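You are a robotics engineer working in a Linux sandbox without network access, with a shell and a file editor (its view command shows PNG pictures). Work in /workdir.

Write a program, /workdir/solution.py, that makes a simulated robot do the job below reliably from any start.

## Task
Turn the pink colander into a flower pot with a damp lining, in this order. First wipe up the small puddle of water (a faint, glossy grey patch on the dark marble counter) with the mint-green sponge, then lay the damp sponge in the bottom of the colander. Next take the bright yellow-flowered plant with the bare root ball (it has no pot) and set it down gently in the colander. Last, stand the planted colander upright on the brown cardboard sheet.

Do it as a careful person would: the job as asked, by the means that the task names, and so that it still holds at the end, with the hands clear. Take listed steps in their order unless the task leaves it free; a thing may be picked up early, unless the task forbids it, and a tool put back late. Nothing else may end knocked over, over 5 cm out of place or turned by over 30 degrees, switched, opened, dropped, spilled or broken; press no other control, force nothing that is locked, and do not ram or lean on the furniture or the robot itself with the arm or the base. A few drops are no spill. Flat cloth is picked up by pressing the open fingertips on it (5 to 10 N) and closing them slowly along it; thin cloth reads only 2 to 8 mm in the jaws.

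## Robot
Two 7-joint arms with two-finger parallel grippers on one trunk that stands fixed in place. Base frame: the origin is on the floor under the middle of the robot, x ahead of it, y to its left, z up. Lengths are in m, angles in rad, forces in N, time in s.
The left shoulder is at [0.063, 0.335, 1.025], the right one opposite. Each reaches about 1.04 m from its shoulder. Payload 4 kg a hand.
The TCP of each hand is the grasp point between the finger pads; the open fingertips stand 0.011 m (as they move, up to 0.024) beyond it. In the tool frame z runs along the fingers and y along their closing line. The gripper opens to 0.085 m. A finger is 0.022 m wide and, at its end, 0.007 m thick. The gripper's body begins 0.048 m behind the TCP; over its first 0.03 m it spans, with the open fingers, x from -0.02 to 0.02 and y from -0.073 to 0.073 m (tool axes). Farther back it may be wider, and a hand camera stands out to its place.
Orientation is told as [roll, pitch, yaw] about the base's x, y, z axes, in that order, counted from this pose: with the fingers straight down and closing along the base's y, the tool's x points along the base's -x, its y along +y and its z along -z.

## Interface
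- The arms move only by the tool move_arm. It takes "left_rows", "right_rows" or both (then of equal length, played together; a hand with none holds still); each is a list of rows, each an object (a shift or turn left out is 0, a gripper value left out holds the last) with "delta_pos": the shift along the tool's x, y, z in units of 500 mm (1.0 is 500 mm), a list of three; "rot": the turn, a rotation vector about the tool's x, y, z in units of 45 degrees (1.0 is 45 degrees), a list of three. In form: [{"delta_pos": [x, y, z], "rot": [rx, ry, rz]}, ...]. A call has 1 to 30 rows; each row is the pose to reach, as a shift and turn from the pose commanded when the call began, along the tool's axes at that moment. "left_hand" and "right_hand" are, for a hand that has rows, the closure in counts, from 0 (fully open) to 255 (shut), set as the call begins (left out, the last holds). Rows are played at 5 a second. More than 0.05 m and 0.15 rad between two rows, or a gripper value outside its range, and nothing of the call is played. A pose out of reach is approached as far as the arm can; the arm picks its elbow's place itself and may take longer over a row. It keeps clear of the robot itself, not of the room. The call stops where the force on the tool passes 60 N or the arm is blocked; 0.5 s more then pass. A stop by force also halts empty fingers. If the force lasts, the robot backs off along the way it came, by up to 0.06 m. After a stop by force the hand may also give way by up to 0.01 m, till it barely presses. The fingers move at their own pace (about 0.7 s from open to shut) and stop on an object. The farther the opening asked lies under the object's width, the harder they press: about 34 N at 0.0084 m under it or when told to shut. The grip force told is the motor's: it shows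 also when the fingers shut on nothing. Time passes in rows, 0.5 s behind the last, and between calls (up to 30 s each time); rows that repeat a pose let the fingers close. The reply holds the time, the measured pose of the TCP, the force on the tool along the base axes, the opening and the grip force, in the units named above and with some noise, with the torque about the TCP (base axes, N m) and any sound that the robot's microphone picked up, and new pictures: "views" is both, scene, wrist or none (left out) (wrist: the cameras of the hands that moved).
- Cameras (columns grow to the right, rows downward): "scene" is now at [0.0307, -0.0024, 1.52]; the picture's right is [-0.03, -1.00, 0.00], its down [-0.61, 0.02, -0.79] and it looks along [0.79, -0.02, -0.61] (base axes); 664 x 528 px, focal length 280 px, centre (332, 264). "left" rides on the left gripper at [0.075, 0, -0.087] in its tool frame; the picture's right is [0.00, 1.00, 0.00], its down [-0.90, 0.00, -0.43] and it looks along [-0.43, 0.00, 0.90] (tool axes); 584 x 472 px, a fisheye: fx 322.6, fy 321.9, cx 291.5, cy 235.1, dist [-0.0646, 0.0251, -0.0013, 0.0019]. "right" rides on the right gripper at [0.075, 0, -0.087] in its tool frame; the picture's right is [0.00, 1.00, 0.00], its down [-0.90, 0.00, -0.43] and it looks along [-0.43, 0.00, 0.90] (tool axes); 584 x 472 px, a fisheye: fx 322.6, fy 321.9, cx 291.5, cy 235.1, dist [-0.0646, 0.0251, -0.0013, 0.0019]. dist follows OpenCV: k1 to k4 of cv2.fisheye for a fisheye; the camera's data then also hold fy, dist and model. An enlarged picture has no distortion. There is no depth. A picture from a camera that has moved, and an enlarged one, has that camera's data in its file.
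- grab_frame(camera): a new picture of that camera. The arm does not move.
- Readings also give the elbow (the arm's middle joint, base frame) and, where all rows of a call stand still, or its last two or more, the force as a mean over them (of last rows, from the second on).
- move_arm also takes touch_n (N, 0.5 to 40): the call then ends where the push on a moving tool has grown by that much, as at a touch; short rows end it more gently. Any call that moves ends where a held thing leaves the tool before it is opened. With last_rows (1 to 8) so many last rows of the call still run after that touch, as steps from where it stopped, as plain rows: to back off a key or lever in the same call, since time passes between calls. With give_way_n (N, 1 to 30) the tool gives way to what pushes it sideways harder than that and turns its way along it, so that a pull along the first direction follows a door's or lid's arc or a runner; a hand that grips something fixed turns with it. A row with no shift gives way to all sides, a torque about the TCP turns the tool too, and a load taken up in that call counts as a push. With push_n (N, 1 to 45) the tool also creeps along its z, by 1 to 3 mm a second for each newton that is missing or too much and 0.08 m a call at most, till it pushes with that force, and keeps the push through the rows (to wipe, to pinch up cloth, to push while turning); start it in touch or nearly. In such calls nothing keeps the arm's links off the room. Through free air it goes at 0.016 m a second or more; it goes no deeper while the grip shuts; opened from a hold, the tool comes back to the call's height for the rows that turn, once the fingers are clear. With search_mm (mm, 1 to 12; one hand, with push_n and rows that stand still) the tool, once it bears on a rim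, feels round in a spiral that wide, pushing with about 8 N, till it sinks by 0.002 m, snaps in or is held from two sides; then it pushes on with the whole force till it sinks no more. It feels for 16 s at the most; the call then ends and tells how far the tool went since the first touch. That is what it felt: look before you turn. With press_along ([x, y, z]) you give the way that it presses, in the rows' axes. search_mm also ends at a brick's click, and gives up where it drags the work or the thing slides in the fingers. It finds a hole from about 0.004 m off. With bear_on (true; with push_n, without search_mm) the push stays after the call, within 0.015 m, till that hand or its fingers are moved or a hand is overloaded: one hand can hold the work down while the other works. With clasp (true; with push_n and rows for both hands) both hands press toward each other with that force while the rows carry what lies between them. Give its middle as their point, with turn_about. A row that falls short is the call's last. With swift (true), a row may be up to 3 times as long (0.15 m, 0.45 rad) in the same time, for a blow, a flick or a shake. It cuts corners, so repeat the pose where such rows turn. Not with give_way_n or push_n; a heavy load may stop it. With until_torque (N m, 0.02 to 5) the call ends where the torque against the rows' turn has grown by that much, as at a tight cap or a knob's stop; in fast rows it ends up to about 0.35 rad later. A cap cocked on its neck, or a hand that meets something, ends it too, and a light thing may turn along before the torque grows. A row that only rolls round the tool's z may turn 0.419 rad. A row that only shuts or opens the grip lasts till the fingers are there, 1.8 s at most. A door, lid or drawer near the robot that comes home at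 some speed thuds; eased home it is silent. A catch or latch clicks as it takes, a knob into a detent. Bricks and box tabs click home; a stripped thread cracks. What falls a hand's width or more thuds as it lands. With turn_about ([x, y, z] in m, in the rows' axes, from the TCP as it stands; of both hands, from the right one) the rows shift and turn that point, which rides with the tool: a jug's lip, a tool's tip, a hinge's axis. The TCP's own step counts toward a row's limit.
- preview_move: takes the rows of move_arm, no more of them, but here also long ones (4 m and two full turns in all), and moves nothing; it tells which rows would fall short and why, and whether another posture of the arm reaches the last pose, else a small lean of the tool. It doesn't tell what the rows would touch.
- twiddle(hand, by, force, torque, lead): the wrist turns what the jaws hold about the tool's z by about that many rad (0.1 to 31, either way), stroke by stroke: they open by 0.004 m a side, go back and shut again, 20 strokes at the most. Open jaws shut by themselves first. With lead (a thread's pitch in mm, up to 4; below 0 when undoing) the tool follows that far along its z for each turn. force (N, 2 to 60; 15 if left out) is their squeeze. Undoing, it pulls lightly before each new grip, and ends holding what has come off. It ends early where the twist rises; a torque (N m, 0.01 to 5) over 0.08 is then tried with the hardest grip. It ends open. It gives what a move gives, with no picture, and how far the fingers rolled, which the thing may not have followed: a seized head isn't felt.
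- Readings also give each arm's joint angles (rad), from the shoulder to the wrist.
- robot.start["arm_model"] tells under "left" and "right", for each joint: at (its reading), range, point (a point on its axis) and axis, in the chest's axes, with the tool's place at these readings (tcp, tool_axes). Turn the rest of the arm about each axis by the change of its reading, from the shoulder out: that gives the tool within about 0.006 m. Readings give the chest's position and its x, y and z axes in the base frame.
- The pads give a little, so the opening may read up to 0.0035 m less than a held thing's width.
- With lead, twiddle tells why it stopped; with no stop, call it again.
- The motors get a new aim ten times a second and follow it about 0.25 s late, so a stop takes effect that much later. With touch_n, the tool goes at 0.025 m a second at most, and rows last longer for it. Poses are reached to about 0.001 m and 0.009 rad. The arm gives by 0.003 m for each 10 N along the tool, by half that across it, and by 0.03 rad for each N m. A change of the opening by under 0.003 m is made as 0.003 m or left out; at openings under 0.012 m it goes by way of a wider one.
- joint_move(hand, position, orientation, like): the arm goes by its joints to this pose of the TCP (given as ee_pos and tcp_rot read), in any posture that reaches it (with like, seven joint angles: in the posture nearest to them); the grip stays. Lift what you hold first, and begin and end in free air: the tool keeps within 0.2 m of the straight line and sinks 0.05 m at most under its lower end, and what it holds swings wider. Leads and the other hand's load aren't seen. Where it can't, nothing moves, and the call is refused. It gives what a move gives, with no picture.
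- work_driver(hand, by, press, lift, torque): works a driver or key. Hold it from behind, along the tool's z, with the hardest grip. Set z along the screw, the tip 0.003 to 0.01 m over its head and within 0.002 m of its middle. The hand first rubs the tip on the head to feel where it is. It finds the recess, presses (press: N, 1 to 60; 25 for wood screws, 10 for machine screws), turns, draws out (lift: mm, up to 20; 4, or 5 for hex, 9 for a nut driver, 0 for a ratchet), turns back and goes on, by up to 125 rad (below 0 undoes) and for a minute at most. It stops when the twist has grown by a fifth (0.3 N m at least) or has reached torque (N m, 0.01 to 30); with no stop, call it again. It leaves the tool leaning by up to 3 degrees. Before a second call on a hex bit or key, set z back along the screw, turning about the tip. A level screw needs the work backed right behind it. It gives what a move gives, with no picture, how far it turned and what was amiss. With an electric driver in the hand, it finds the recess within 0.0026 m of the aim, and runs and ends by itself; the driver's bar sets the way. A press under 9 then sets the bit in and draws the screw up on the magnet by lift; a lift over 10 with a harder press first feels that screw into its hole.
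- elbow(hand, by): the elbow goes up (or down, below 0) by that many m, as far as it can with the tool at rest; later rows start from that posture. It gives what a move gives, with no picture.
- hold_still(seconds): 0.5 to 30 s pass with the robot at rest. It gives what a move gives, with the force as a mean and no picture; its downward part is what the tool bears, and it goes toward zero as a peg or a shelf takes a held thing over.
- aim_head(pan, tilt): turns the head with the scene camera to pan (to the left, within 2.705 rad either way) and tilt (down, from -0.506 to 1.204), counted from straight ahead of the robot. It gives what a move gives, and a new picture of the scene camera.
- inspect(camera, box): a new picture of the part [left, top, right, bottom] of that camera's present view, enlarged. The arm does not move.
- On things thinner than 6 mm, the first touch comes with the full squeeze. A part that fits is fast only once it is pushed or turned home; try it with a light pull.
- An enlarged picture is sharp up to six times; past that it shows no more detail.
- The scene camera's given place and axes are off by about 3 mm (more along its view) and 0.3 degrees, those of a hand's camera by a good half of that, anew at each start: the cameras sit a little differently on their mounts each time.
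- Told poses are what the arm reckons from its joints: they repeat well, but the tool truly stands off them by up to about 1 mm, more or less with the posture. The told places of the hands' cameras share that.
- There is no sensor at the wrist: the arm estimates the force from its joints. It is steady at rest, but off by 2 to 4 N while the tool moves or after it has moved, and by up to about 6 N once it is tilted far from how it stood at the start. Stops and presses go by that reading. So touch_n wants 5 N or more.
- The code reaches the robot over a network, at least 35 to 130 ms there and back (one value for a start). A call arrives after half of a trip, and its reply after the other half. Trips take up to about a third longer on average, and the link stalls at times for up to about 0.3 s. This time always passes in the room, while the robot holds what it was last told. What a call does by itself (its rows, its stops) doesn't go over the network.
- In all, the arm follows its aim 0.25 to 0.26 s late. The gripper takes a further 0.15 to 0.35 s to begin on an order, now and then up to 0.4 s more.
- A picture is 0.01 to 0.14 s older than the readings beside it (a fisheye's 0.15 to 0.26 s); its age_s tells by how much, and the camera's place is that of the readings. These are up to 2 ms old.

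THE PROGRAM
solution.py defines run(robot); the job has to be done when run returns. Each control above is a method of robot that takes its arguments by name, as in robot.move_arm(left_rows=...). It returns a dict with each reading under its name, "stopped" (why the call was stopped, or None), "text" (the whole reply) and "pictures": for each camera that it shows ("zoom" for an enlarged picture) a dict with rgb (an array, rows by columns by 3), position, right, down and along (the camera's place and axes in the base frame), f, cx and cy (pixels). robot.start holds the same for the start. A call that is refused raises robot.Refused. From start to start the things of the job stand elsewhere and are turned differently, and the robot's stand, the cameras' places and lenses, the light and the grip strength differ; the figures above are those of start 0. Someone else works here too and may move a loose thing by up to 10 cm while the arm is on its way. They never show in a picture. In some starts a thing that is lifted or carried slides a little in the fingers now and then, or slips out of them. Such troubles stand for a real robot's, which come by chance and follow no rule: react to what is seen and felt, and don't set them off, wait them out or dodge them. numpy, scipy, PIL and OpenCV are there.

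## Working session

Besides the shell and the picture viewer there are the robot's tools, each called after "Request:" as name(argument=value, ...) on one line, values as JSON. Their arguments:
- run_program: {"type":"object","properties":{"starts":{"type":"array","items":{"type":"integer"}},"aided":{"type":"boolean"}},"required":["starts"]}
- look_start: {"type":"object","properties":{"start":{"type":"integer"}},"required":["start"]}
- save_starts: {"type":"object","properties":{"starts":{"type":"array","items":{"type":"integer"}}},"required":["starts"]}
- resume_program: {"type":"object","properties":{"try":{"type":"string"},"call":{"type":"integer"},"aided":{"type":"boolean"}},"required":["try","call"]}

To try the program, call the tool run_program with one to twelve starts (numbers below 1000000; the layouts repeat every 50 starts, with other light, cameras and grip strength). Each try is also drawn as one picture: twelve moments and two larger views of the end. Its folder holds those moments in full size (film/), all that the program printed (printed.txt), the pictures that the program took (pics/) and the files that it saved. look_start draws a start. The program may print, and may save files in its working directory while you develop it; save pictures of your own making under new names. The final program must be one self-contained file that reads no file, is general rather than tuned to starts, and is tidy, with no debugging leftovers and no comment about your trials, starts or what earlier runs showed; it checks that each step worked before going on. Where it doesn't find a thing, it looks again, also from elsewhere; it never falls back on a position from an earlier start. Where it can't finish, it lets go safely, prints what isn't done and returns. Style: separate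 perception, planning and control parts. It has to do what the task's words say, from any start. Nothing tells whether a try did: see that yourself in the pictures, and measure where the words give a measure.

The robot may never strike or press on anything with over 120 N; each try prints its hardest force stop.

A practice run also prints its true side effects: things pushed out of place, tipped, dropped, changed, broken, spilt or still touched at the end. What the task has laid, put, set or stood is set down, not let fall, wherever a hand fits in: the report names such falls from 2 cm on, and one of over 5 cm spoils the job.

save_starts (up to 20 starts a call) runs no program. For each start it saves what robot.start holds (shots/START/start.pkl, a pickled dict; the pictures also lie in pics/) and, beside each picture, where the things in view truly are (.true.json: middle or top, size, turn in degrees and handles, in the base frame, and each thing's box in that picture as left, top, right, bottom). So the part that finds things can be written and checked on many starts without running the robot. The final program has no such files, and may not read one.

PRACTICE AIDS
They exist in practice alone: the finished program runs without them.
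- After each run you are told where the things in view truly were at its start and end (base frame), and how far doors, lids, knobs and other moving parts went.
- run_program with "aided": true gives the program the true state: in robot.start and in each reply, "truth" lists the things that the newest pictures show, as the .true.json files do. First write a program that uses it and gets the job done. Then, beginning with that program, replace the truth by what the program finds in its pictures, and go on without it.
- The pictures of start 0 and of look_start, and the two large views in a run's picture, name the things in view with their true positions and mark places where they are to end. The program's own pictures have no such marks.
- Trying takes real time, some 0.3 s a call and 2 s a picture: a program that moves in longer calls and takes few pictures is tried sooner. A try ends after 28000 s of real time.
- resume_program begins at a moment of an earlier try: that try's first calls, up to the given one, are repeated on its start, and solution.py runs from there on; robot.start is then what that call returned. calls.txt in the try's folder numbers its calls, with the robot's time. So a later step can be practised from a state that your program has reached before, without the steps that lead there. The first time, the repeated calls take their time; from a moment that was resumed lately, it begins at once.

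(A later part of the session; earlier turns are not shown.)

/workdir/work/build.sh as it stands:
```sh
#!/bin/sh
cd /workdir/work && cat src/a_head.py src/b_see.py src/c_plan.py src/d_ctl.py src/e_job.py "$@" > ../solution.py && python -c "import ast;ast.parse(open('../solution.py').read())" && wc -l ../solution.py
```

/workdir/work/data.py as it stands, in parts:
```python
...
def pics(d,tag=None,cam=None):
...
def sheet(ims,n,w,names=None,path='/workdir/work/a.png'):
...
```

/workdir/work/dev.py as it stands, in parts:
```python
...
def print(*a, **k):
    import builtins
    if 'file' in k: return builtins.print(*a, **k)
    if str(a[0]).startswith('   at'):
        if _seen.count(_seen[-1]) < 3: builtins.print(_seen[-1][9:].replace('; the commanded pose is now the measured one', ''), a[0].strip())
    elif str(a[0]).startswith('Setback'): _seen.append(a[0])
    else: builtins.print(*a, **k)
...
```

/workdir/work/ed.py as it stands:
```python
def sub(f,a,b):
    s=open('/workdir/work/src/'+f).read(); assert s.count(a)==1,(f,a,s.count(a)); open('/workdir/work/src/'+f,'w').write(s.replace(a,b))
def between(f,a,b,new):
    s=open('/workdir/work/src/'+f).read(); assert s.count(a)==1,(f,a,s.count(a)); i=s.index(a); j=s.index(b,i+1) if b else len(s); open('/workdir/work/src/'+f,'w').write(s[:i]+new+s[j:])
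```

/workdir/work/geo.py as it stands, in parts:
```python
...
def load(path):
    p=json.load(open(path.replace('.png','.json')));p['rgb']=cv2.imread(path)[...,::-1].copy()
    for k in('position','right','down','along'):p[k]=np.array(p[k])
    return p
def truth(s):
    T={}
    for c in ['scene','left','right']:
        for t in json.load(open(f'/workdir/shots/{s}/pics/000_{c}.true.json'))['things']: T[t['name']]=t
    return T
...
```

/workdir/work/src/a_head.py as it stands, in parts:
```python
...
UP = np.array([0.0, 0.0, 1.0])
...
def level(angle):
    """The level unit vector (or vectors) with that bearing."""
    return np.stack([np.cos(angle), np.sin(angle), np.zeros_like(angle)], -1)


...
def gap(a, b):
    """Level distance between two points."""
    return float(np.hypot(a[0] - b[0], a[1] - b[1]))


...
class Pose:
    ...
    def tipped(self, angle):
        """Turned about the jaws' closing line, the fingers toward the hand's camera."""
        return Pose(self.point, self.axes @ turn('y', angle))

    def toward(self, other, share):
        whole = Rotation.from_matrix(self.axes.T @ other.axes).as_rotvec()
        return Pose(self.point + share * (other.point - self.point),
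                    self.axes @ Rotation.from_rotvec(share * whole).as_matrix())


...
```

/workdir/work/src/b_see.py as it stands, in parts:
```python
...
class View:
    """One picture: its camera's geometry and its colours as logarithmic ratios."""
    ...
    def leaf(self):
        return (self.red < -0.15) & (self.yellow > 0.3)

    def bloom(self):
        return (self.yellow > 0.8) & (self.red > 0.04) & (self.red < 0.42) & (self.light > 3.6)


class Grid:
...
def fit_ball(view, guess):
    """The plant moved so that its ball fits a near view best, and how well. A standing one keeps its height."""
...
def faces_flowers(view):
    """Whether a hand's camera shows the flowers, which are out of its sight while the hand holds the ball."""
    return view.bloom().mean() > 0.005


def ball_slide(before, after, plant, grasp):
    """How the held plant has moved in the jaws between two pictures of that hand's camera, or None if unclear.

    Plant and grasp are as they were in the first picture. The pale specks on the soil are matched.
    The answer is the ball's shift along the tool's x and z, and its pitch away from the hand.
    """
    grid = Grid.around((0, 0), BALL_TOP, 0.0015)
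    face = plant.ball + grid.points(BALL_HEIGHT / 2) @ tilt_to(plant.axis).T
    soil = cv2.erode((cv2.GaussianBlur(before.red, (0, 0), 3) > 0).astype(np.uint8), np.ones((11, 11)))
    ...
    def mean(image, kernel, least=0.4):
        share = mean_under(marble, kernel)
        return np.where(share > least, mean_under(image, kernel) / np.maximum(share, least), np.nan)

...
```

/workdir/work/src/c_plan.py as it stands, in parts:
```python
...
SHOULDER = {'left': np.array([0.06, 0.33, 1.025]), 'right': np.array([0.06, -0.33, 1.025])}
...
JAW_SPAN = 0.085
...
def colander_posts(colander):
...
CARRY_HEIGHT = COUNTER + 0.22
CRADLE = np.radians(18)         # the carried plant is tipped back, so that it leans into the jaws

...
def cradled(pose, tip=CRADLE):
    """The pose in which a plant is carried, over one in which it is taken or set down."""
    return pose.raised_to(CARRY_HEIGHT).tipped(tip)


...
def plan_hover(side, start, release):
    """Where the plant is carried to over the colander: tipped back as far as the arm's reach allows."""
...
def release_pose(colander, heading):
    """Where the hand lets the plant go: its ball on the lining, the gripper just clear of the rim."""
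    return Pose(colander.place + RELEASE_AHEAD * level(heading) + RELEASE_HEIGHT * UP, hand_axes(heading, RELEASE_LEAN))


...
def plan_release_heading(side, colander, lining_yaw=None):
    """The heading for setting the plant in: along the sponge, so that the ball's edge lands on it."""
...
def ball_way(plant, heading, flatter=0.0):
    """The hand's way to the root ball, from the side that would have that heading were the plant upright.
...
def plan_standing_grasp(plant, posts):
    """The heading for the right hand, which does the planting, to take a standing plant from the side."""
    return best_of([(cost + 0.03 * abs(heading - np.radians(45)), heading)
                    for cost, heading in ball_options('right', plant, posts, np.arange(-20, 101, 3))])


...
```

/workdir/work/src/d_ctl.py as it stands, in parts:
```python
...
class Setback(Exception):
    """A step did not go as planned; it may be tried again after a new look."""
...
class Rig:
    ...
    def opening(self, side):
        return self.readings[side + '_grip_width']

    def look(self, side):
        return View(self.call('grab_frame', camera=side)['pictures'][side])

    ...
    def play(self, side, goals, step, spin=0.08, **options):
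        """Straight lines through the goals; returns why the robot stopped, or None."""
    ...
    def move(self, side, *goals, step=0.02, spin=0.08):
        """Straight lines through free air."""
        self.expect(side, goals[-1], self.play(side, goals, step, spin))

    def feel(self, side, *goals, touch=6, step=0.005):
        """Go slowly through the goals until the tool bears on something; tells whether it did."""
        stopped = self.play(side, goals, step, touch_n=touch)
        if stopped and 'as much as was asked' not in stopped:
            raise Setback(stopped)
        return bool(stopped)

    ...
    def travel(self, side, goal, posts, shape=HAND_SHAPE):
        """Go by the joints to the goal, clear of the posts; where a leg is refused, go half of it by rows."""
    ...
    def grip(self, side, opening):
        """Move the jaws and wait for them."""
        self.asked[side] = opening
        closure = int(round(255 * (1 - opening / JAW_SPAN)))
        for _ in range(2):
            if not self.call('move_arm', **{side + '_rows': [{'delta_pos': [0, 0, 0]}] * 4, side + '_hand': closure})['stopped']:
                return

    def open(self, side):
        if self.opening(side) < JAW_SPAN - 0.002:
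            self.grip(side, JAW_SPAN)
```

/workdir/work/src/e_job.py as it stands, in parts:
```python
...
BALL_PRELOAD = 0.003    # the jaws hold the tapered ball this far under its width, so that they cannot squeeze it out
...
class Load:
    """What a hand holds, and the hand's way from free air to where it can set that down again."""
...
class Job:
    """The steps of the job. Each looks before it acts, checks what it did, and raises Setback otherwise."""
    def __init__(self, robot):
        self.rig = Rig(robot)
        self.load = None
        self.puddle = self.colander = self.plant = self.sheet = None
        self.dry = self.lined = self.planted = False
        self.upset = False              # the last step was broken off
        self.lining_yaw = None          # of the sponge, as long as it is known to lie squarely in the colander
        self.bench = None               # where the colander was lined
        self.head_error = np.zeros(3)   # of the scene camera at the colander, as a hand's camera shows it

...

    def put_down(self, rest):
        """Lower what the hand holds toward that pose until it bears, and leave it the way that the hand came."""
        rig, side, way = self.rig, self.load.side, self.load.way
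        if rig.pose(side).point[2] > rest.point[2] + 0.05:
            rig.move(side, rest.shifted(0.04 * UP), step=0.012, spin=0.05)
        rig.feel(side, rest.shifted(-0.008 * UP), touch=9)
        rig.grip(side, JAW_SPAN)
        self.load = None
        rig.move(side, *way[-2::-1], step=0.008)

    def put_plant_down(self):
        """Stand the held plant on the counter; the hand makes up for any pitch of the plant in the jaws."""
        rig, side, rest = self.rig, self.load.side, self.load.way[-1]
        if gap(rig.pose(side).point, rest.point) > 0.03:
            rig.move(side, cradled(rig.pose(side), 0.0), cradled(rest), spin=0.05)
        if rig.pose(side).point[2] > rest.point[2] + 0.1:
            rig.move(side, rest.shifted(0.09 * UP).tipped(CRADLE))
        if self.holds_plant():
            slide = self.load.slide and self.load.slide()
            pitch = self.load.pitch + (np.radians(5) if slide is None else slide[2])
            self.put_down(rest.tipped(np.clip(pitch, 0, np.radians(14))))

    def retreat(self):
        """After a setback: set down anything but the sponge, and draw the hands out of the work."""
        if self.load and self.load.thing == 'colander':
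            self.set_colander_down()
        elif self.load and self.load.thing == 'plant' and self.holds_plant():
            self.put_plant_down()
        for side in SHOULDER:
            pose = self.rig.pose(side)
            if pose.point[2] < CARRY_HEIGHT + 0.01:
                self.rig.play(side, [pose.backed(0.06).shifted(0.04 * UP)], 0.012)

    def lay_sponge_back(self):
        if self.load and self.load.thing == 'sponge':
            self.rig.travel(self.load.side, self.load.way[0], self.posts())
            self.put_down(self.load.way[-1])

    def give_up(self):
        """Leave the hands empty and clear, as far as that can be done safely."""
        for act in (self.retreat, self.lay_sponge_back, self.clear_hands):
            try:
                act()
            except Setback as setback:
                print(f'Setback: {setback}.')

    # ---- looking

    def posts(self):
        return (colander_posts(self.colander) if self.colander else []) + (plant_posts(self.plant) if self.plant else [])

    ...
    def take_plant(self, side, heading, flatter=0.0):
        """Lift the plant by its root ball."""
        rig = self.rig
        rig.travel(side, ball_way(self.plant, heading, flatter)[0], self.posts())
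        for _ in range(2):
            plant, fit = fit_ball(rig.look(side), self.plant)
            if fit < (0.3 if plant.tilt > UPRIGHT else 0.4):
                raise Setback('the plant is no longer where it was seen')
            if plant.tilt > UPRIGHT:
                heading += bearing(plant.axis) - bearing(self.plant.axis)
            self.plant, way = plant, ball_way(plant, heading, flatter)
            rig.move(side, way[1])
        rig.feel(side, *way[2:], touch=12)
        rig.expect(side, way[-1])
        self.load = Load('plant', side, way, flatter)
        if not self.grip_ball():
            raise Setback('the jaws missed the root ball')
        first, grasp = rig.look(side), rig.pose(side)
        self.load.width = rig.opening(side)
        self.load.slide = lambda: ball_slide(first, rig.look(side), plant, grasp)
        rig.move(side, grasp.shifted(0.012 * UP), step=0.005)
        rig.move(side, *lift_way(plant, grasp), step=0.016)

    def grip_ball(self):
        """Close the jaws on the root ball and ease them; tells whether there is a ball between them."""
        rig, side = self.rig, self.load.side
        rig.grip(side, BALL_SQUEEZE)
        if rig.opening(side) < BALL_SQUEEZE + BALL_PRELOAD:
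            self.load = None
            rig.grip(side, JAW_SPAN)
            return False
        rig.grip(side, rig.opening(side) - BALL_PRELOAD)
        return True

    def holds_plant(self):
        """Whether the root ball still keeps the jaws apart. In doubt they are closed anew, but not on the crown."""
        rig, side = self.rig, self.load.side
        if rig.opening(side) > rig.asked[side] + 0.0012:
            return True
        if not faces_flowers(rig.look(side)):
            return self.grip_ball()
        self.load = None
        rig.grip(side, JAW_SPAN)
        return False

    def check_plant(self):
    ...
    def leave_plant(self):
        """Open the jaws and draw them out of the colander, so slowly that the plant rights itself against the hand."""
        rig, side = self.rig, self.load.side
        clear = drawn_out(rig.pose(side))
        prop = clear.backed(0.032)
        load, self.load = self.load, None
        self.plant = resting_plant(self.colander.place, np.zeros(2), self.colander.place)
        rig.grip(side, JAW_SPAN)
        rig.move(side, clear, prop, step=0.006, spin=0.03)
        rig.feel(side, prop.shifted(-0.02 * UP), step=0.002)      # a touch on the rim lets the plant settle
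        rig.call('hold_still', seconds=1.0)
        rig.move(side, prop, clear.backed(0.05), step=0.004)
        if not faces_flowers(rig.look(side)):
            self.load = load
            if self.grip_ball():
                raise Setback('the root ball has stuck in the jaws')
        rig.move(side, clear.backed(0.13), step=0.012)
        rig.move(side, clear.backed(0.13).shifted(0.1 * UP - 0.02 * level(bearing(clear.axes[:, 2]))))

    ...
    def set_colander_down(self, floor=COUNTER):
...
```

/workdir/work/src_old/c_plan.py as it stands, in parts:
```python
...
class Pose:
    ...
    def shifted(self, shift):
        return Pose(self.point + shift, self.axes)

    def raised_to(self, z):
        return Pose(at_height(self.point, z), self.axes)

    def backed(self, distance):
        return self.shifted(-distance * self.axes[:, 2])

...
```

```bash
cd /workdir/work; cat dev.py; echo ------; cat x7.py; echo -----; cat x10.py; echo -----; cat x11.py; echo ----; cat tr.py; echo ---; cat t32.py; cat ed.py
```

```text
# dev only
import json as _json, sys as _sys
class _Spy:
    def __init__(s, robot):
        s.__dict__.update(_r=robot, log=[], truth={t['name']: t for t in robot.start.get('truth', [])}, tag='', n=0, steps=[], trace=open('trace.txt', 'w'))
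    def __getattr__(s, k):
        f = getattr(s._r, k)
        if not callable(f) or k == 'Refused':
            return f
        def call(**kw):
            fr = _sys._getframe(1); names = []
            while fr:
                if isinstance(fr.f_locals.get('self'), Job): names.append(fr.f_code.co_name)
                fr = fr.f_back
            s.tag = '.'.join(names[::-1]).replace('next_step.', '')
            s.n += 1; s.steps.append(s.tag.split('.')[0])
            try: r = f(**kw)
            except s._r.Refused as e:
                print(s.n, s.tag, k, 'REFUSED', e, kw, file=s.trace, flush=True); raise
            for t in r.get('truth', []):
                s.truth[t['name']] = t
            o = [s.n, r.get('t'), s.tag, k]
            for h in ('left', 'right'):
                if h + '_rows' in kw or kw.get('hand') == h:
                    o += [h[0], r.get(h + '_ee_pos'), 'F', r.get(h + '_wrist_force'), 'w', r.get(h + '_grip_width'), 'g', r.get(h + '_gripper_force'), 'q', np.round(r.get(h + '_joint angles', 0), 1).tolist()]
            if k in ('move_arm', 'joint_move'):
                o += ['|'] + [f"{n[:2]}{t['centre']} {t.get('yaw', '')} t{t.get('tilt', '')}" for n, t in s.truth.items() if n in {'survey': [], 'wipe': ['mint sponge'], 'line': ['mint sponge', 'colander']}.get(s.tag.split('.')[0], ['colander', 'yellow kalanchoe'])]
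            if r.get('stopped'): o += ['STOP', r['stopped'][:90]]
            if 'sound' in str(list(r)): o += [v for kk, v in r.items() if 'sound' in kk]
            print(*o, file=s.trace, flush=True)
            for cam, p in (r.get('pictures') or {}).items():
                s.log.append(dict(cam=cam, of=kw.get('camera', cam), tag=s.tag, n=s.n, t=r.get('t'), pos=[float(x) for x in p['position']], f=float(p['f']), truth=dict(s.truth),
                                  state={k: v for k, v in r.items() if k.endswith(('ee_pos', 'tcp_rot', 'grip_width'))}))
            if r.get('pictures'):
                _json.dump(s.log, open('piclog.json', 'w'))
            return r
        return call
_run = run
_seen = []
def print(*a, **k):
    import builtins
    if 'file' in k: return builtins.print(*a, **k)
    if str(a[0]).startswith('   at'):
        if _seen.count(_seen[-1]) < 3: builtins.print(_seen[-1][9:].replace('; the commanded pose is now the measured one', ''), a[0].strip())
    elif str(a[0]).startswith('Setback'): _seen.append(a[0])
    else: builtins.print(*a, **k)
def run(robot):
    global SPY
    SPY = _Spy(robot)
    _run(SPY)
    T = SPY.truth
    print('steps', *[k for k, _ in __import__('itertools').groupby(t for t in SPY.steps if t in ('wipe', 'line', 'pot', 'raise_plant', 'stand', 'fetch', 'retreat', 'give_up', 'survey')) if k != 'survey'])
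    if T: print('END', *[f"{n[:3]}{T[n]['centre']} t{T[n].get('tilt')}" for n in ('mint sponge', 'colander', 'yellow kalanchoe')])
------

_init = Job.__init__
def _preset(self, robot):
    _init(self, robot)
    self.dry = self.lined = True
    self.rig.look_round()
    T = SPY.truth
    self.bench = at_height(T['colander']['centre'], COUNTER)
    C = np.array(T['mint sponge']['corners']) if 'mint sponge' in T else None
    self.lining_yaw = np.radians(55)
    if C is not None:
        self.lining_yaw = bearing(max([C[1] - C[0], C[2] - C[1]], key=np.linalg.norm))
    self.head_error = find_rim(self.rig.zoom(self.bench + 0.1 * UP, 0.18), self.bench) - self.bench
Job.__init__ = _preset
-----

# harness: drop the plant once or twice from the carry, at a random place and lean
_pot = Job.pot
_rng = None
def _drop_pot(self):
    global _rng
    if _rng is None:
        _rng = np.random.default_rng(int(1e4 * abs(self.colander.place[0] + self.plant.ball[1])) + 1)
        self.drops = 0
    if self.drops >= 2:
        return _pot(self)
    self.drops += 1
    rig, side = self.rig, 'right'
    approach = plan_standing_grasp(self.plant, colander_posts(self.colander))
    heading = plan_release_heading(side, self.colander, self.lining_yaw)
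    release = release_pose(self.colander, heading)
    self.take_plant(side, approach)
    start = rig.pose(side)
    goal = start.toward(plan_hover(side, start, release), _rng.uniform(0, 1))
    rig.move(side, goal, step=0.022, spin=0.05)
    lean = _rng.choice([-50, -40, -30])
    rig.play(side, [goal.tipped(np.radians(lean))], 0.02, 0.08)
    rig.call('move_arm', right_rows=[{'delta_pos': [0, 0, -0.02 * k]} for k in (0, 0, 0, 0, 0, 1, 2, 3, 4)], right_hand=0)
    rig.asked[side] = JAW_SPAN
    rig.look(side)
    print('dropped at', goal.point.round(2), lean, SPY.truth['yellow kalanchoe']['centre'], SPY.truth['yellow kalanchoe']['tilt'])
    raise Setback('harness drop')
_drop_pot.__code__ = _drop_pot.__code__.replace(co_name='pot')
Job.pot = _drop_pot
-----

# harness: each estimate goes stale once
_n = Counter(); _rng = None
def _off(job, what, lo=0.02, hi=0.10):
    global _rng
    if _rng is None: _rng = np.random.default_rng(int(1e4 * job.colander.place[0]) + 5)
    o = _rng.uniform(lo, hi) * level(_rng.uniform(0, 2 * np.pi))
    print('stale', what, (1e3 * o[:2]).round(), SPY.n)
    return o
def _wrap(name, pre):
    old = getattr(Job, name)
    def f(job, *a):
        _n[name] += 1
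        pre(job, _n[name])
        return old(job, *a)
    f.__name__ = name
    setattr(Job, name, f)
_ls = Job.locate_sponge
def _locate_sponge(job, view, near=None):
    s = _ls(job, view, near); _n['ls'] += 1
    return Spot(s.place + _off(job, 'sponge'), s.yaw) if _n['ls'] == 1 else s
Job.locate_sponge = _locate_sponge
def _line(job, n):
    if n == 1: job.colander.place = job.colander.place + _off(job, 'colander/line')
def _pot(job, n):
    if n == 1: job.plant.ball = job.plant.ball + _off(job, 'plant')
    if n == 2 or (n == 1 and False): job.colander.place = job.colander.place + _off(job, 'colander/pot')
def _stand(job, n):
    if n == 1:
        o = _off(job, 'colander/stand'); job.colander.place = job.colander.place + o; job.plant.ball = job.plant.ball + o
    if n == 2: job.sheet.place = job.sheet.place + _off(job, 'sheet', 0.08)
_wrap('line', _line); _wrap('pot', _pot); _wrap('stand', _stand)
----
import sys,glob,re
# tr.py run start from to
d=glob.glob(f'/workdir/runs/{sys.argv[1]}_start{sys.argv[2]}')[0]
a=int(sys.argv[3]);b=int(sys.argv[4]) if len(sys.argv)>4 else 999
for l in open(d+'/trace.txt'):
    if l.startswith("slide"): continue
    n=int(l.split()[0])
    if a<=n<=b and ('move_arm' in l or 'joint_move' in l or 'elbow' in l):
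        l=l.replace('move_arm ','').replace(', ',' ')
        l=re.sub(r'(?<![0-9])0\.','.',l)
        l=re.sub(r'stopped in row (\d+) \(\w+ hand\):',r'r\1',l)
        print(l.strip()[:250])
---
import sys
from data import *
P=pics('/workdir/runs/'+sys.argv[1]); L=json.load(open('/workdir/runs/'+sys.argv[1]+'/piclog.json'))
P=[p for p in P if int(sys.argv[2])<=int(os.path.basename(p['file'])[:3])<=int(sys.argv[3]) and p['cam']!='scene' and (len(sys.argv)<5 or any(k in p['tag'] for k in sys.argv[4].split(',')))]
print(len(P))
sheet([np.clip(p['rgb']*1.2,0,255) for p in P[:24]],6,320,[os.path.basename(p['file'])[:3]+p['tag'][-24:] for p in P])
def sub(f,a,b):
    s=open('/workdir/work/src/'+f).read(); assert s.count(a)==1,(f,a,s.count(a)); open('/workdir/work/src/'+f,'w').write(s.replace(a,b))
def between(f,a,b,new):
    s=open('/workdir/work/src/'+f).read(); assert s.count(a)==1,(f,a,s.count(a)); i=s.index(a); j=s.index(b,i+1) if b else len(s); open('/workdir/work/src/'+f,'w').write(s[:i]+new+s[j:])
```

```bash
cd /workdir/work; python tr.py 055 68 140 175; echo; python tr.py 055 51 248 270; python t32.py 055_start68 146 160
```

```text
141 281.4 locate_plant.search.inspect_plant joint_move l [.2309 .6346 1.3236] F [-1.5 1.4 -1.8] w .0853 g .1 q [-1.0 -.2 .1 1.2 -.1 1.6 .2] | co[.547 -.077 .976] 151.0 t0 ye[.633 .268 1.023] 27.0 t0
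142 286.2 locate_plant.search.inspect_plant joint_move l [.4812 .4828 1.2805] F [-2.6 2.2 -3.5] w .0853 g .0 q [-.9 .2 .0 1.3 -1.0 1.7 1.6] | co[.547 -.077 .976] 151.0 t0 ye[.633 .268 1.023] 27.0 t0
144 289.4 locate_plant.search.inspect_plant joint_move l [.3545 .5576 1.299] F [-.5 .5 -1.6] w .0853 g .0 q [-.9 -.1 .1 1.3 -.5 1.6 .8] | co[.547 -.077 .976] 151.0 t0 ye[.633 .268 1.023] 27.0 t0
145 292.4 locate_plant.search.inspect_plant joint_move l [.2183 .6868 1.2805] F [-1.3 -2.5 1.1] w .0853 g .1 q [-1.0 -.1 .1 1.2 .0 1.6 -.0] | co[.547 -.077 .976] 151.0 t0 ye[.633 .268 1.023] 27.0 t0
146 297.2 pot.take_plant joint_move r [.6386 -.3397 1.2695] F [-.9 -1.9 -2.0] w .0853 g .1 q [-.5 .0 -.4 1.6 -.5 .5 .3] | co[.547 -.077 .976] 151.0 t0 ye[.633 .268 1.023] 27.0 t0
147 301.3 pot.take_plant joint_move r [.5267 .0369 1.2306] F [-1.2 -.1 -2.5] w .0853 g .1 q [.8 .1 -.1 2.0 -.9 -.5 .6] | co[.547 -.077 .976] 151.0 t0 ye[.633 .268 1.023] 27.0 t0
148 303.5 pot.take_plant joint_move r [.5364 .2018 1.0245] F [-.3 1.6 -1.5] w .0853 g .1 q [1.1 .6 .0 1.8 -1.1 -.7 .7] | co[.547 -.077 .976] 151.0 t0 ye[.633 .268 1.023] 27.0 t0
150 305.5 pot.take_plant r [.5812 .2282 .9626] F [-.4 .4 -3.1] w .0853 g .0 q [1.0 .8 .0 1.6 -.9 -.7 .6] | co[.547 -.077 .976] 151.0 t0 ye[.633 .268 1.023] 27.0 t0
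152 306.5 pot.take_plant r [.58 .2277 .9644] F [-.5 -1.2 -4.5] w .0853 g .1 q [1.0 .8 .0 1.6 -.9 -.7 .6] | co[.547 -.077 .976] 151.0 t0 ye[.633 .268 1.023] 27.0 t0
153 312.4 pot.take_plant r [.6356 .2547 .9513] F [-1.1 -.6 -1.6] w .0853 g .0 q [1.0 .9 .0 1.4 -1.0 -.6 .6] | co[.547 -.077 .976] 151.0 t0 ye[.633 .268 1.023] 27.0 t0
154 314.2 pot.take_plant.grip_ball r [.6358 .2544 .9514] F [-.4 -2.3 -1.1] w .0809 g 23.3 q [1.0 .9 .0 1.4 -1.0 -.6 .6] | co[.547 -.077 .976] 151.0 t0 ye[.632 .269 1.023] 28.0 t0
155 315.6 pot.take_plant.grip_ball r [.6358 .2544 .9514] F [-.5 -2.6 -1.3] w .0809 g 23.8 q [1.0 .9 .0 1.4 -1.0 -.6 .6] | co[.547 -.077 .976] 151.0 t0 ye[.632 .269 1.023] 28.0 t0
157 317.5 pot.take_plant r [.635 .2545 .9639] F [-.6 .5 -3.2] w .0819 g 18.0 q [1.0 .9 .1 1.4 -1.0 -.6 .7] | co[.547 -.077 .976] 151.0 t0 ye[.634 .271 1.03] 29.0 t3
158 319.8 pot.take_plant r [.6356 .2543 1.044] F [-1.3 -.4 -4.3] w .0745 g .1 q [1.0 .9 .1 1.5 -.7 -.9 .4] | co[.547 -.077 .976] 151.0 t0 ye[.622 .27 1.061] 31.0 t9 STOP r9 the held thing left the tool; the commanded pose is now the
160 321.5 retreat.holds_plant r [.6359 .2545 1.0434] F [-1.0 -.4 -4.3] w .0847 g .1 q [1.0 .9 .1 1.5 -.7 -.9 .4] | co[.547 -.077 .976] 151.0 t0 ye[.618 .272 1.06] 35.0 t10
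161 323.9 retreat r [.5812 .2295 1.0854] F [-1.3 -.7 -3.7] w .0847 g .0 q [1.1 .7 .1 1.7 -.8 -1.0 .4] | co[.547 -.077 .976] 151.0 t0 ye[.563 .247 1.102] 35.0 t9
162 326.6 survey.clear_hands joint_move r [.6894 -.0551 1.4192] F [-1.8 -.2 -4.3] w .0847 g .1 q [.5 .2 .1 1.6 -.6 -.3 .3] |
163 329.1 survey.clear_hands joint_move r [.4689 -.3253 1.6389] F [-.9 -1.1 -3.4] w .0847 g .3 q [-.0 -.4 .0 1.5 -.4 .3 .2] |
164 331.7 survey.clear_hands joint_move r [.4654 -.5546 1.4345] F [-.8 1.2 -1.8] w .0847 g .0 q [-.6 -.2 .0 1.4 -.2 .9 .1] |
165 334.3 survey.clear_hands joint_move r [.2182 -.6862 1.2796] F [2.0 .8 .1] w .0847 g .1 q [-1.1 -.1 .0 1.2 .0 1.6 .0] |
171 342.5 locate_plant.search.inspect_plant joint_move l [.5729 .6393 1.2797] F [-2.7 1.6 -3.0] w .0853 g .1 q [-.9 .3 -.0 1.2 -.9 1.3 1.2] | co[.547 -.077 .976] 151.0 t0 ye[.364 -.731 .961] -55.0 t81
173 346.9 locate_plant.search.inspect_plant joint_move l [.2192 .6861 1.2803] F [-1.8 -.2 .0] w .0853 g .2 q [-1.0 -.1 .1 1.2 .0 1.6 -.0] | co[.547 -.077 .976] 151.0 t0 ye[.364 -.731 .961] -55.0 t81

248 517.2 raise_plant.take_plant r [.587 -.1185 1.0088] F [-3.3 .3 1.9] w .0851 g .2 q [.5 .5 -.0 1.4 .2 1.0 -.7] | co[.555 -.094 .981] -171.0 t4 ye[.648 -.12 1.055] -40.0 t43
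249 519.0 raise_plant.take_plant.grip_ball r [.5877 -.1191 1.0087] F [-4.6 .0 2.1] w .0799 g 37.8 q [.5 .5 -.0 1.4 .2 1.0 -.7] | co[.555 -.094 .981] -171.0 t4 ye[.648 -.119 1.055] -38.0 t42
250 520.3 raise_plant.take_plant.grip_ball r [.5867 -.1189 1.0087] F [-5.1 .3 2.3] w .0799 g 22.0 q [.5 .5 -.0 1.4 .2 1.0 -.7] | co[.554 -.095 .98] -171.0 t4 ye[.647 -.119 1.055] -38.0 t42
252 521.6 raise_plant.take_plant r [.5883 -.1194 1.0172] F [-1.8 .1 -2.1] w .0799 g 21.6 q [.5 .5 -.0 1.4 .2 1.0 -.7] | co[.557 -.096 .976] -170.0 t0 ye[.648 -.119 1.064] -38.0 t42
253 524.2 raise_plant.take_plant r [.5858 -.1185 1.1412] F [-1.8 -.8 -1.3] w .0799 g 22.3 q [.5 .4 -.0 1.1 .2 1.4 -.6] | co[.557 -.096 .976] -170.0 t0 ye[.646 -.118 1.188] -38.0 t42
254 525.7 raise_plant joint_move r [.5855 -.0539 1.2113] F [-1.4 -.7 -1.4] w .0799 g 22.0 q [.5 .3 -.0 1.1 .1 1.2 -.5] | co[.557 -.096 .976] -170.0 t0 ye[.634 -.052 1.271] -16.0 t33
255 529.4 raise_plant joint_move r [.5974 .2073 1.1616] F [-2.6 -1.4 -3.1] w .0799 g 22.9 q [.8 .5 -.0 1.4 -.2 .1 -.1] | co[.557 -.096 .976] -170.0 t0 ye[.614 .203 1.236] 16.0 t23
256 533.0 raise_plant joint_move r [.5774 .2188 1.1297] F [-3.2 -.9 -3.2] w .0799 g 22.1 q [1.0 .6 .0 1.7 -.6 -.9 .4] | co[.557 -.096 .976] -170.0 t0 ye[.553 .215 1.201] 5.0 t29
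257 535.7 raise_plant.put_plant_down r [.5759 .2194 1.0431] F [-3.4 .4 -2.3] w .0749 g 1.9 q [1.0 .8 .0 1.8 -.6 -1.0 .3] | co[.557 -.096 .976] -170.0 t0 ye[.583 .241 1.045] 19.0 t25 STOP r7 the held thing left the tool; the commanded pose is now the
259 537.2 retreat.holds_plant r [.5759 .2195 1.0429] F [-2.2 -1.4 -2.4] w .0857 g .8 q [1.0 .8 .0 1.8 -.6 -1.0 .3] | co[.557 -.096 .976] -170.0 t0 ye[.579 .249 1.026] 28.0 t27
260 539.6 retreat r [.524 .1888 1.0848] F [-.4 -.2 -2.5] w .0857 g .5 q [1.1 .6 -.0 2.0 -.6 -1.1 .3] | co[.557 -.096 .976] -170.0 t0 ye[.527 .218 1.068] 28.0 t27
261 541.4 survey.clear_hands joint_move r [.583 .0827 1.3005] F [-2.6 -.2 -2.8] w .0857 g 1.0 q [.9 .3 .0 1.9 -.6 -.8 .3] |
262 546.3 survey.clear_hands joint_move r [.6915 -.3938 1.2782] F [-2.1 -.2 .8] w .0851 g .0 q [-.1 .1 .1 1.6 -.3 .4 .2] |
263 550.5 survey.clear_hands joint_move r [.2182 -.6865 1.28] F [-.9 .0 .2] w .0851 g .1 q [-1.1 -.1 .1 1.2 -.0 1.6 .0] |
269 558.8 locate_plant.search.inspect_plant joint_move r [.6525 -.4794 1.2803] F [-1.4 -1.0 .1] w .0851 g .1 q [-.7 .5 -.0 .9 -.9 1.5 1.3] | co[.557 -.096 .976] -170.0 t0 ye[.842 -.285 .957] -30.0 t81
4
```

View /workdir/work/a.png

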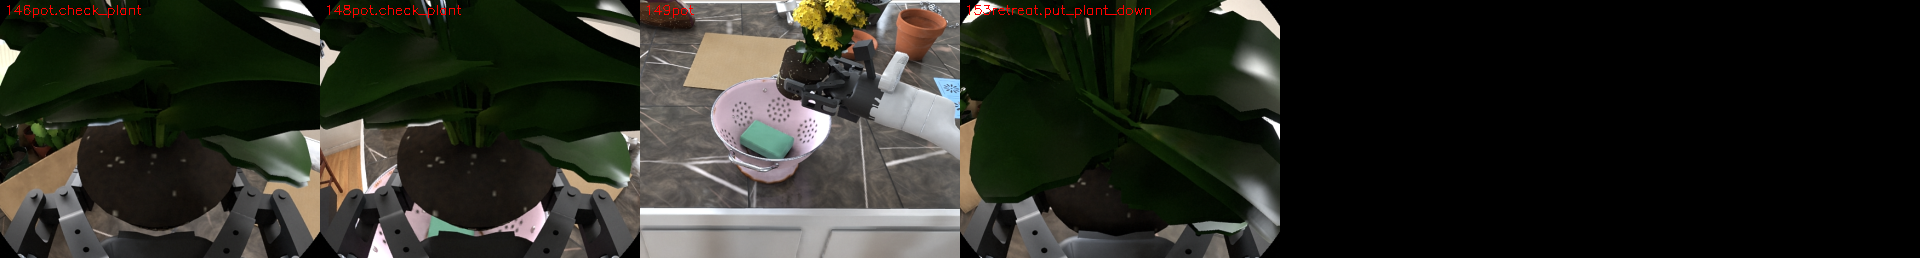

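```bash
cd /workdir/work; cat data.py; cat > t34.py <<'EOF'
import sys,glob
from data import *
# all pictures taken in holds_plant, over runs
out=[];lab=[]
for d in sorted(glob.glob('/workdir/runs/0[4-5]*_start*')):
    try: L=json.load(open(d+'/piclog.json'))
    except Exception: continue
    if not any('holds_plant' in l['tag'] for l in L): continue
    P=pics(d)
    for p in P:
        if 'holds_plant' in p['tag']:
            t=p['truth']['yellow kalanchoe'] if 'truth' in p else None
            out.append(np.clip(p['rgb']*1.2,0,255)); lab.append(d[-11:]+' '+os.path.basename(p['file'])[:3])
            print(lab[-1],p['tag'],t and t['centre'],t and t['tilt'],p.get('state',{}).get('right_ee_pos'))
print(len(out))
sheet(out[:24],6,320,lab)
EOF
timeout 500 python t34.py
```

```text
import glob,json,os,sys,numpy as np,cv2
sys.path.insert(0,'/workdir/work')
from geo import load
def pics(d,tag=None,cam=None):
    f=[x for x in glob.glob(d+'/**/piclog.json',recursive=True)]
    if not f: return []
    L=json.load(open(f[0]));out=[];F=sorted(glob.glob(d+'/pics/*.json'));F=[x for x in F if '.true' not in x]
    J=[json.load(open(x)) for x in F];used=set()
    for e in L[::-1]:
        for i in range(len(F)-1,-1,-1):
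            if i not in used and F[i].endswith('_'+e['cam']+'.json') and abs(J[i]['f']-e['f'])<.2 and np.allclose(J[i]['position'],e['pos'],atol=2e-4):
                used.add(i);e['file']=F[i][:-5]+'.png';break
    for e in L:
        if 'file' in e and (tag is None or e['tag']==tag or (tag.endswith('*') and e['tag'].startswith(tag[:-1]))) and (cam is None or e['cam']==cam):
            p=load(e['file']);p.update(truth=e['truth'],tag=e['tag'],state=e['state'],file=e['file'],run=os.path.basename(d),cam=e['cam']);out.append(p)
    return out
def allpics(pat,tag=None,cam=None):
    out=[]
    for q in pat.split(','):
        for d in sorted(glob.glob(f'/workdir/runs/{q}*')): out+=pics(d,tag,cam)
    return out
def sheet(ims,n,w,names=None,path='/workdir/work/a.png'):
    L=[]
    h=int(w*ims[0].shape[0]/ims[0].shape[1])
    for i,im in enumerate(ims):
        im=np.ascontiguousarray(im)
        if im.ndim==2: im=np.dstack([im]*3)
        im=cv2.resize(im[...,::-1].astype(np.uint8),(w,h),interpolation=cv2.INTER_AREA)
        if names: cv2.putText(im,str(names[i]),(4,14),0,.45,(0,0,255),1)
        L.append(im)
    while len(L)%n:L.append(L[0]*0)
    cv2.imwrite(path,np.vstack([np.hstack(L[i:i+n]) for i in range(0,len(L),n)]))
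055_start51 293 retreat.holds_plant [0.583, 0.241, 1.045] 25 None
055_start51 328 retreat.holds_plant [0.781, 0.259, 0.975] 81 None
055_start68 188 retreat.holds_plant [0.622, 0.27, 1.061] 10 None
3
```

View /workdir/work/a.png

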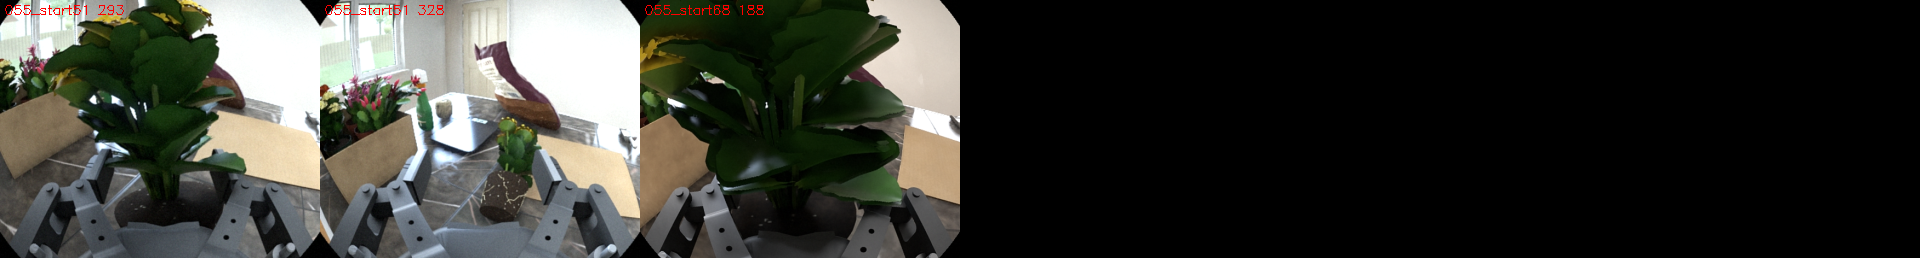

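```bash
cd /workdir/work; cat see.py; cat > t35.py <<'EOF'
import sys,glob
from data import *
from see import *
from collections import defaultdict
R=defaultdict(list)
for d in sorted(glob.glob('/workdir/runs/055_start*')):
    for p in pics(d):
        if p['cam'] in('left','right') and ('plant' in p['tag'] or 'pot' in p['tag']):
            v=View(p); h,w=v.light.shape
            m=(v.leaf()|v.bloom())[h//5:h//2, 3*w//8:5*w//8].mean()
            R[p['tag'].split('.')[-1]].append(round(float(m),2))
for k,v in R.items(): print(k,sorted(v))
EOF
timeout 550 python t35.py
```

```text
exec(''.join(open('/workdir/work/src/'+f).read() for f in('a_head.py','b_see.py','c_plan.py')))
class SPY: trace=open('/dev/null','w')
inspect_plant [0.0, 0.0, 0.0, 0.0, 0.0, 0.0, 0.0, 0.0, 0.0, 0.0, 0.0, 0.0, 0.01, 0.01, 0.02, 0.02, 0.02, 0.02, 0.03, 0.03, 0.05, 0.05, 0.05, 0.07, 0.07, 0.09, 0.1, 0.12, 0.13, 0.15, 0.15, 0.16, 0.17, 0.17, 0.18, 0.18, 0.19, 0.2, 0.21, 0.21, 0.21, 0.22, 0.22, 0.22, 0.22, 0.22, 0.24, 0.26, 0.26, 0.26, 0.26, 0.27, 0.28, 0.28, 0.28, 0.28, 0.28, 0.28, 0.29, 0.29, 0.29, 0.29, 0.29, 0.29, 0.29, 0.29, 0.3, 0.3, 0.3, 0.3, 0.3, 0.3, 0.3, 0.31, 0.32, 0.32, 0.32, 0.32, 0.32, 0.32, 0.32, 0.32, 0.32, 0.33, 0.33, 0.33, 0.33, 0.33, 0.33, 0.33, 0.33, 0.33, 0.33, 0.33, 0.33, 0.34, 0.37, 0.37, 0.37, 0.38, 0.38, 0.38, 0.38, 0.38, 0.38, 0.38, 0.38, 0.38, 0.38, 0.39, 0.39, 0.39]
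take_plant [0.04, 0.05, 0.09, 0.09, 0.09, 0.13, 0.14, 0.15, 0.17, 0.21, 0.23, 0.23, 0.23, 0.25, 0.27, 0.27, 0.27, 0.27, 0.27, 0.28, 0.29, 0.29, 0.29, 0.31, 0.32, 0.33, 0.33, 0.33, 0.34, 0.36, 0.38, 0.39, 0.45, 0.48, 0.48, 0.49, 0.49, 0.49, 0.5, 0.51, 0.52, 0.53, 0.54, 0.54, 0.56, 0.58, 0.59, 0.6, 0.6, 0.68, 0.72, 0.74, 0.8, 0.81, 0.86, 0.88, 0.92, 0.93, 0.93, 0.93, 0.94, 0.94, 0.95, 0.97, 0.97, 0.97, 0.97, 0.98, 0.98, 0.98, 0.99, 0.99]
check_plant [0.75, 0.75, 0.76, 0.76, 0.77, 0.79, 0.81, 0.82, 0.82, 0.82, 0.84, 0.84, 0.84, 0.87, 0.88, 0.88, 0.89, 0.89, 0.91, 0.91, 0.92, 0.93, 0.93, 0.93, 0.94, 0.95, 0.96, 0.96, 0.97, 0.98, 0.98, 0.98, 0.98, 0.98, 0.98, 0.98, 0.98, 0.98, 0.98, 0.98, 0.98, 0.98, 0.99, 0.99]
leave_plant [0.1, 0.19, 0.37, 0.63, 0.65, 0.81, 0.84, 0.89, 0.97, 1.0]
put_plant_down [0.55, 0.76, 0.77, 0.84, 0.95, 0.98, 0.98, 0.98, 1.0]
holds_plant [0.02, 0.91, 0.97]
views [0.0, 0.0, 0.0, 0.0, 0.0, 0.0, 0.0, 0.0, 0.0, 0.0, 0.0, 0.0, 0.0, 0.0, 0.0, 0.0, 0.0, 0.0, 0.0, 0.0, 0.0, 0.0, 0.0, 0.0, 0.0, 0.0, 0.0, 0.0, 0.0, 0.0, 0.0, 0.0, 0.0, 0.0, 0.0, 0.0, 0.0, 0.0, 0.0, 0.0, 0.0, 0.0, 0.0, 0.0, 0.0, 0.0, 0.0, 0.0, 0.0, 0.0, 0.0, 0.0, 0.0, 0.0, 0.0, 0.0, 0.0, 0.0, 0.0, 0.0, 0.0, 0.0, 0.0, 0.0]
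```

```bash
cd /workdir/work; rm -rf src_055; cp -r src src_055; cat > /tmp/e.py <<'EOF'
from ed import *
sub('b_see.py','''def ball_slide(before''','''def amid_leaves(view):
    """Whether the crown fills the middle of a hand's picture, as it does right at the jaws."""
    width, height = view.size
    return (view.leaf() | view.bloom())[height // 5:height // 2, 3 * width // 8:5 * width // 8].mean() > 0.55


def ball_slide(before''')
sub('c_plan.py','''CRADLE = np.radians(18) ''','''HANGING_HEIGHT = CARRY_HEIGHT + 0.06    # for a plant that hangs on the fingers by its leaves
STEM_GRIP = 0.044               # how far over their hold on the ball the fingers pass freely under the leaves
CRADLE = np.radians(18) ''')
between('e_job.py','    def put_plant_down(self):','    def lay_sponge_back','''    def put_plant_down(self):
        """Stand the held plant on the counter; the hand makes up for any pitch of the plant in the jaws."""
        rig, side, rest = self.rig, self.load.side, self.load.way[-1]
        if gap(rig.pose(side).point, rest.point) > 0.03:
            rig.move(side, cradled(rig.pose(side), 0.0), cradled(rest), spin=0.05)
        if rig.pose(side).point[2] > rest.point[2] + 0.1:
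            rig.move(side, rest.shifted(0.09 * UP).tipped(CRADLE))
        if not self.holds_plant():
            raise Setback('the plant is not in the hand')
        slide = self.load.slide()
        pitch = self.load.pitch + (np.radians(5) if slide is None else slide[2])
        self.put_down(rest.tipped(np.clip(pitch, 0, np.radians(14))))

    def shed_plant(self):
        """The ball has left the jaws. A plant that is caught on the fingers by its leaves is stood on the counter."""
        rig, side, way = self.rig, self.load.side, self.load.way
        rest = way[-1].shifted(STEM_GRIP * UP)
        if gap(rig.pose(side).point, rest.point) > 0.03 and amid_leaves(rig.look(side)):
            rig.move(side, rig.pose(side).raised_to(HANGING_HEIGHT), step=0.01)
            if amid_leaves(rig.look(side)):
                rig.move(side, cradled(rest).raised_to(HANGING_HEIGHT), step=0.015, spin=0.05)
        if gap(rig.pose(side).point, rest.point) <= 0.03 and amid_leaves(rig.look(side)):
            if rig.pose(side).point[2] > rest.point[2] + 0.06:
                rig.move(side, rest.shifted(0.05 * UP).tipped(CRADLE), step=0.012)
            rig.feel(side, rest, touch=9)
            self.let_go()
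            rig.move(side, way[1].raised_to(rig.pose(side).point[2]), way[0], step=0.008)
        self.let_go()

    def retreat(self):
        """After a setback: set down anything but the sponge, and draw the hands out of the work."""
        if self.load and self.load.thing == 'colander':
            self.set_colander_down()
        elif self.load and self.load.thing == 'plant':
            (self.put_plant_down if self.holds_plant() else self.shed_plant)()
        for side in SHOULDER:
            pose = self.rig.pose(side)
            if pose.point[2] < CARRY_HEIGHT + 0.01:
                self.rig.play(side, [pose.backed(0.06).shifted(0.04 * UP)], 0.012)

''')
sub('e_job.py','''    def put_down(self, rest):''','''    def let_go(self):
        if self.load:
            self.rig.grip(self.load.side, JAW_SPAN)
            self.load = None

    def put_down(self, rest):''')
sub('e_job.py','''        rig.grip(side, JAW_SPAN)
        self.load = None
        rig.move(side, *way[-2::-1], step=0.008)''','''        self.let_go()
        rig.move(side, *way[-2::-1], step=0.008)''')
sub('e_job.py','''        if not self.grip_ball():
            raise Setback('the jaws missed the root ball')''','''        if not self.grip_ball():
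            self.let_go()
            raise Setback('the jaws missed the root ball')''')
sub('e_job.py','''            self.load = None
            rig.grip(side, JAW_SPAN)
            return False
        rig.grip(side, rig.opening(side) - BALL_PRELOAD)''','''            return False
        rig.grip(side, rig.opening(side) - BALL_PRELOAD)''')
sub('e_job.py','''        if not faces_flowers(rig.look(side)):
            return self.grip_ball()
        self.load = None
        rig.grip(side, JAW_SPAN)
        return False
''','''        return not faces_flowers(rig.look(side)) and self.grip_ball()
''')
sub('e_job.py','''                raise Setback('the root ball has stuck in the jaws')
''','''                raise Setback('the root ball has stuck in the jaws')
            self.let_go()
''')
EOF
PYTHONPATH=. python /tmp/e.py; ./build.sh dev.py; grep -n "holds_plant\|grip_ball\|let_go" src/e_job.py
```

```text
1692 ../solution.py
61:    def let_go(self):
72:        self.let_go()
82:        if not self.holds_plant():
100:            self.let_go()
102:        self.let_go()
109:            (self.put_plant_down if self.holds_plant() else self.shed_plant)()
335:        if not self.grip_ball():
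336:            self.let_go()
344:    def grip_ball(self):
353:    def holds_plant(self):
358:        return not faces_flowers(rig.look(side)) and self.grip_ball()
361:        if not self.holds_plant():
423:            if self.grip_ball():
425:            self.let_go()
```

```bash
cd /workdir/work; cat > /tmp/e.py <<'EOF'
from ed import *
sub('e_job.py','''            rig.move(side, rig.pose(side).raised_to(HANGING_HEIGHT), step=0.01)
''','''            rig.play(side, [rig.pose(side).raised_to(HANGING_HEIGHT)], 0.01)
''')
sub('e_job.py','''                rig.move(side, cradled(rest).raised_to(HANGING_HEIGHT), step=0.015, spin=0.05)
''','''                rig.play(side, [cradled(rest).raised_to(HANGING_HEIGHT)], 0.015, 0.05)
''')
EOF
PYTHONPATH=. python /tmp/e.py
cat > x12.py <<'EOF'

# harness: pick the plant up by the underside of its crown, carry it a little, and call that a slip
_pot = Job.pot
_rng = None
def _hang_pot(self):
    global _rng
    if _rng is None:
        _rng = np.random.default_rng(int(1e4 * abs(self.colander.place[0] + self.plant.ball[1])) + 1)
        self.drops = 0
    if self.drops >= 2:
        return _pot(self)
    self.drops += 1
    rig, side = self.rig, 'right'
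    approach = plan_standing_grasp(self.plant, colander_posts(self.colander))
    heading = plan_release_heading(side, self.colander, self.lining_yaw)
    release = release_pose(self.colander, heading)
    rig.travel(side, ball_way(self.plant, approach)[0], self.posts())
    self.plant, fit = fit_ball(rig.look(side), self.plant)
    way = ball_way(self.plant, approach)
    rest = way[-1].shifted(STEM_GRIP * UP + _rng.uniform(-0.005, 0.012) * level(approach))
    rig.move(side, way[1].raised_to(rest.point[2]))
    rig.feel(side, rest)
    self.load = Load('plant', side, way)
    rig.grip(side, 0.075); rig.asked[side] = 0.078
    self.load.slide = lambda: None
    if self.drops == 1:
        rig.play(side, [rest.shifted(0.05 * UP).tipped(CRADLE)], 0.006)
    else:
        rig.play(side, [rest.shifted(0.04 * UP).tipped(CRADLE), cradled(rest).shifted(0.02 * UP)], 0.006)
        start = rig.pose(side)
        rig.play(side, [start.toward(plan_hover(side, start, release).shifted(0.02 * UP), _rng.uniform(0.3, 1))], 0.015, 0.05)
    rig.look(side)
    print('hung at', rig.pose(side).point.round(3), SPY.truth['yellow kalanchoe']['centre'], SPY.truth['yellow kalanchoe']['tilt'], SPY.n)
    raise Setback('harness hang')
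_hang_pot.__code__ = _hang_pot.__code__.replace(co_name='pot')
Job.pot = _hang_pot
_shed = Job.shed_plant
def _shed2(self):
    _shed(self); self.rig.look('right')
    print('shed', SPY.truth['yellow kalanchoe']['centre'], SPY.truth['yellow kalanchoe']['tilt'], SPY.n)
Job.shed_plant = _shed2
EOF
./build.sh dev.py x12.py
```

```text
1733 ../solution.py
```

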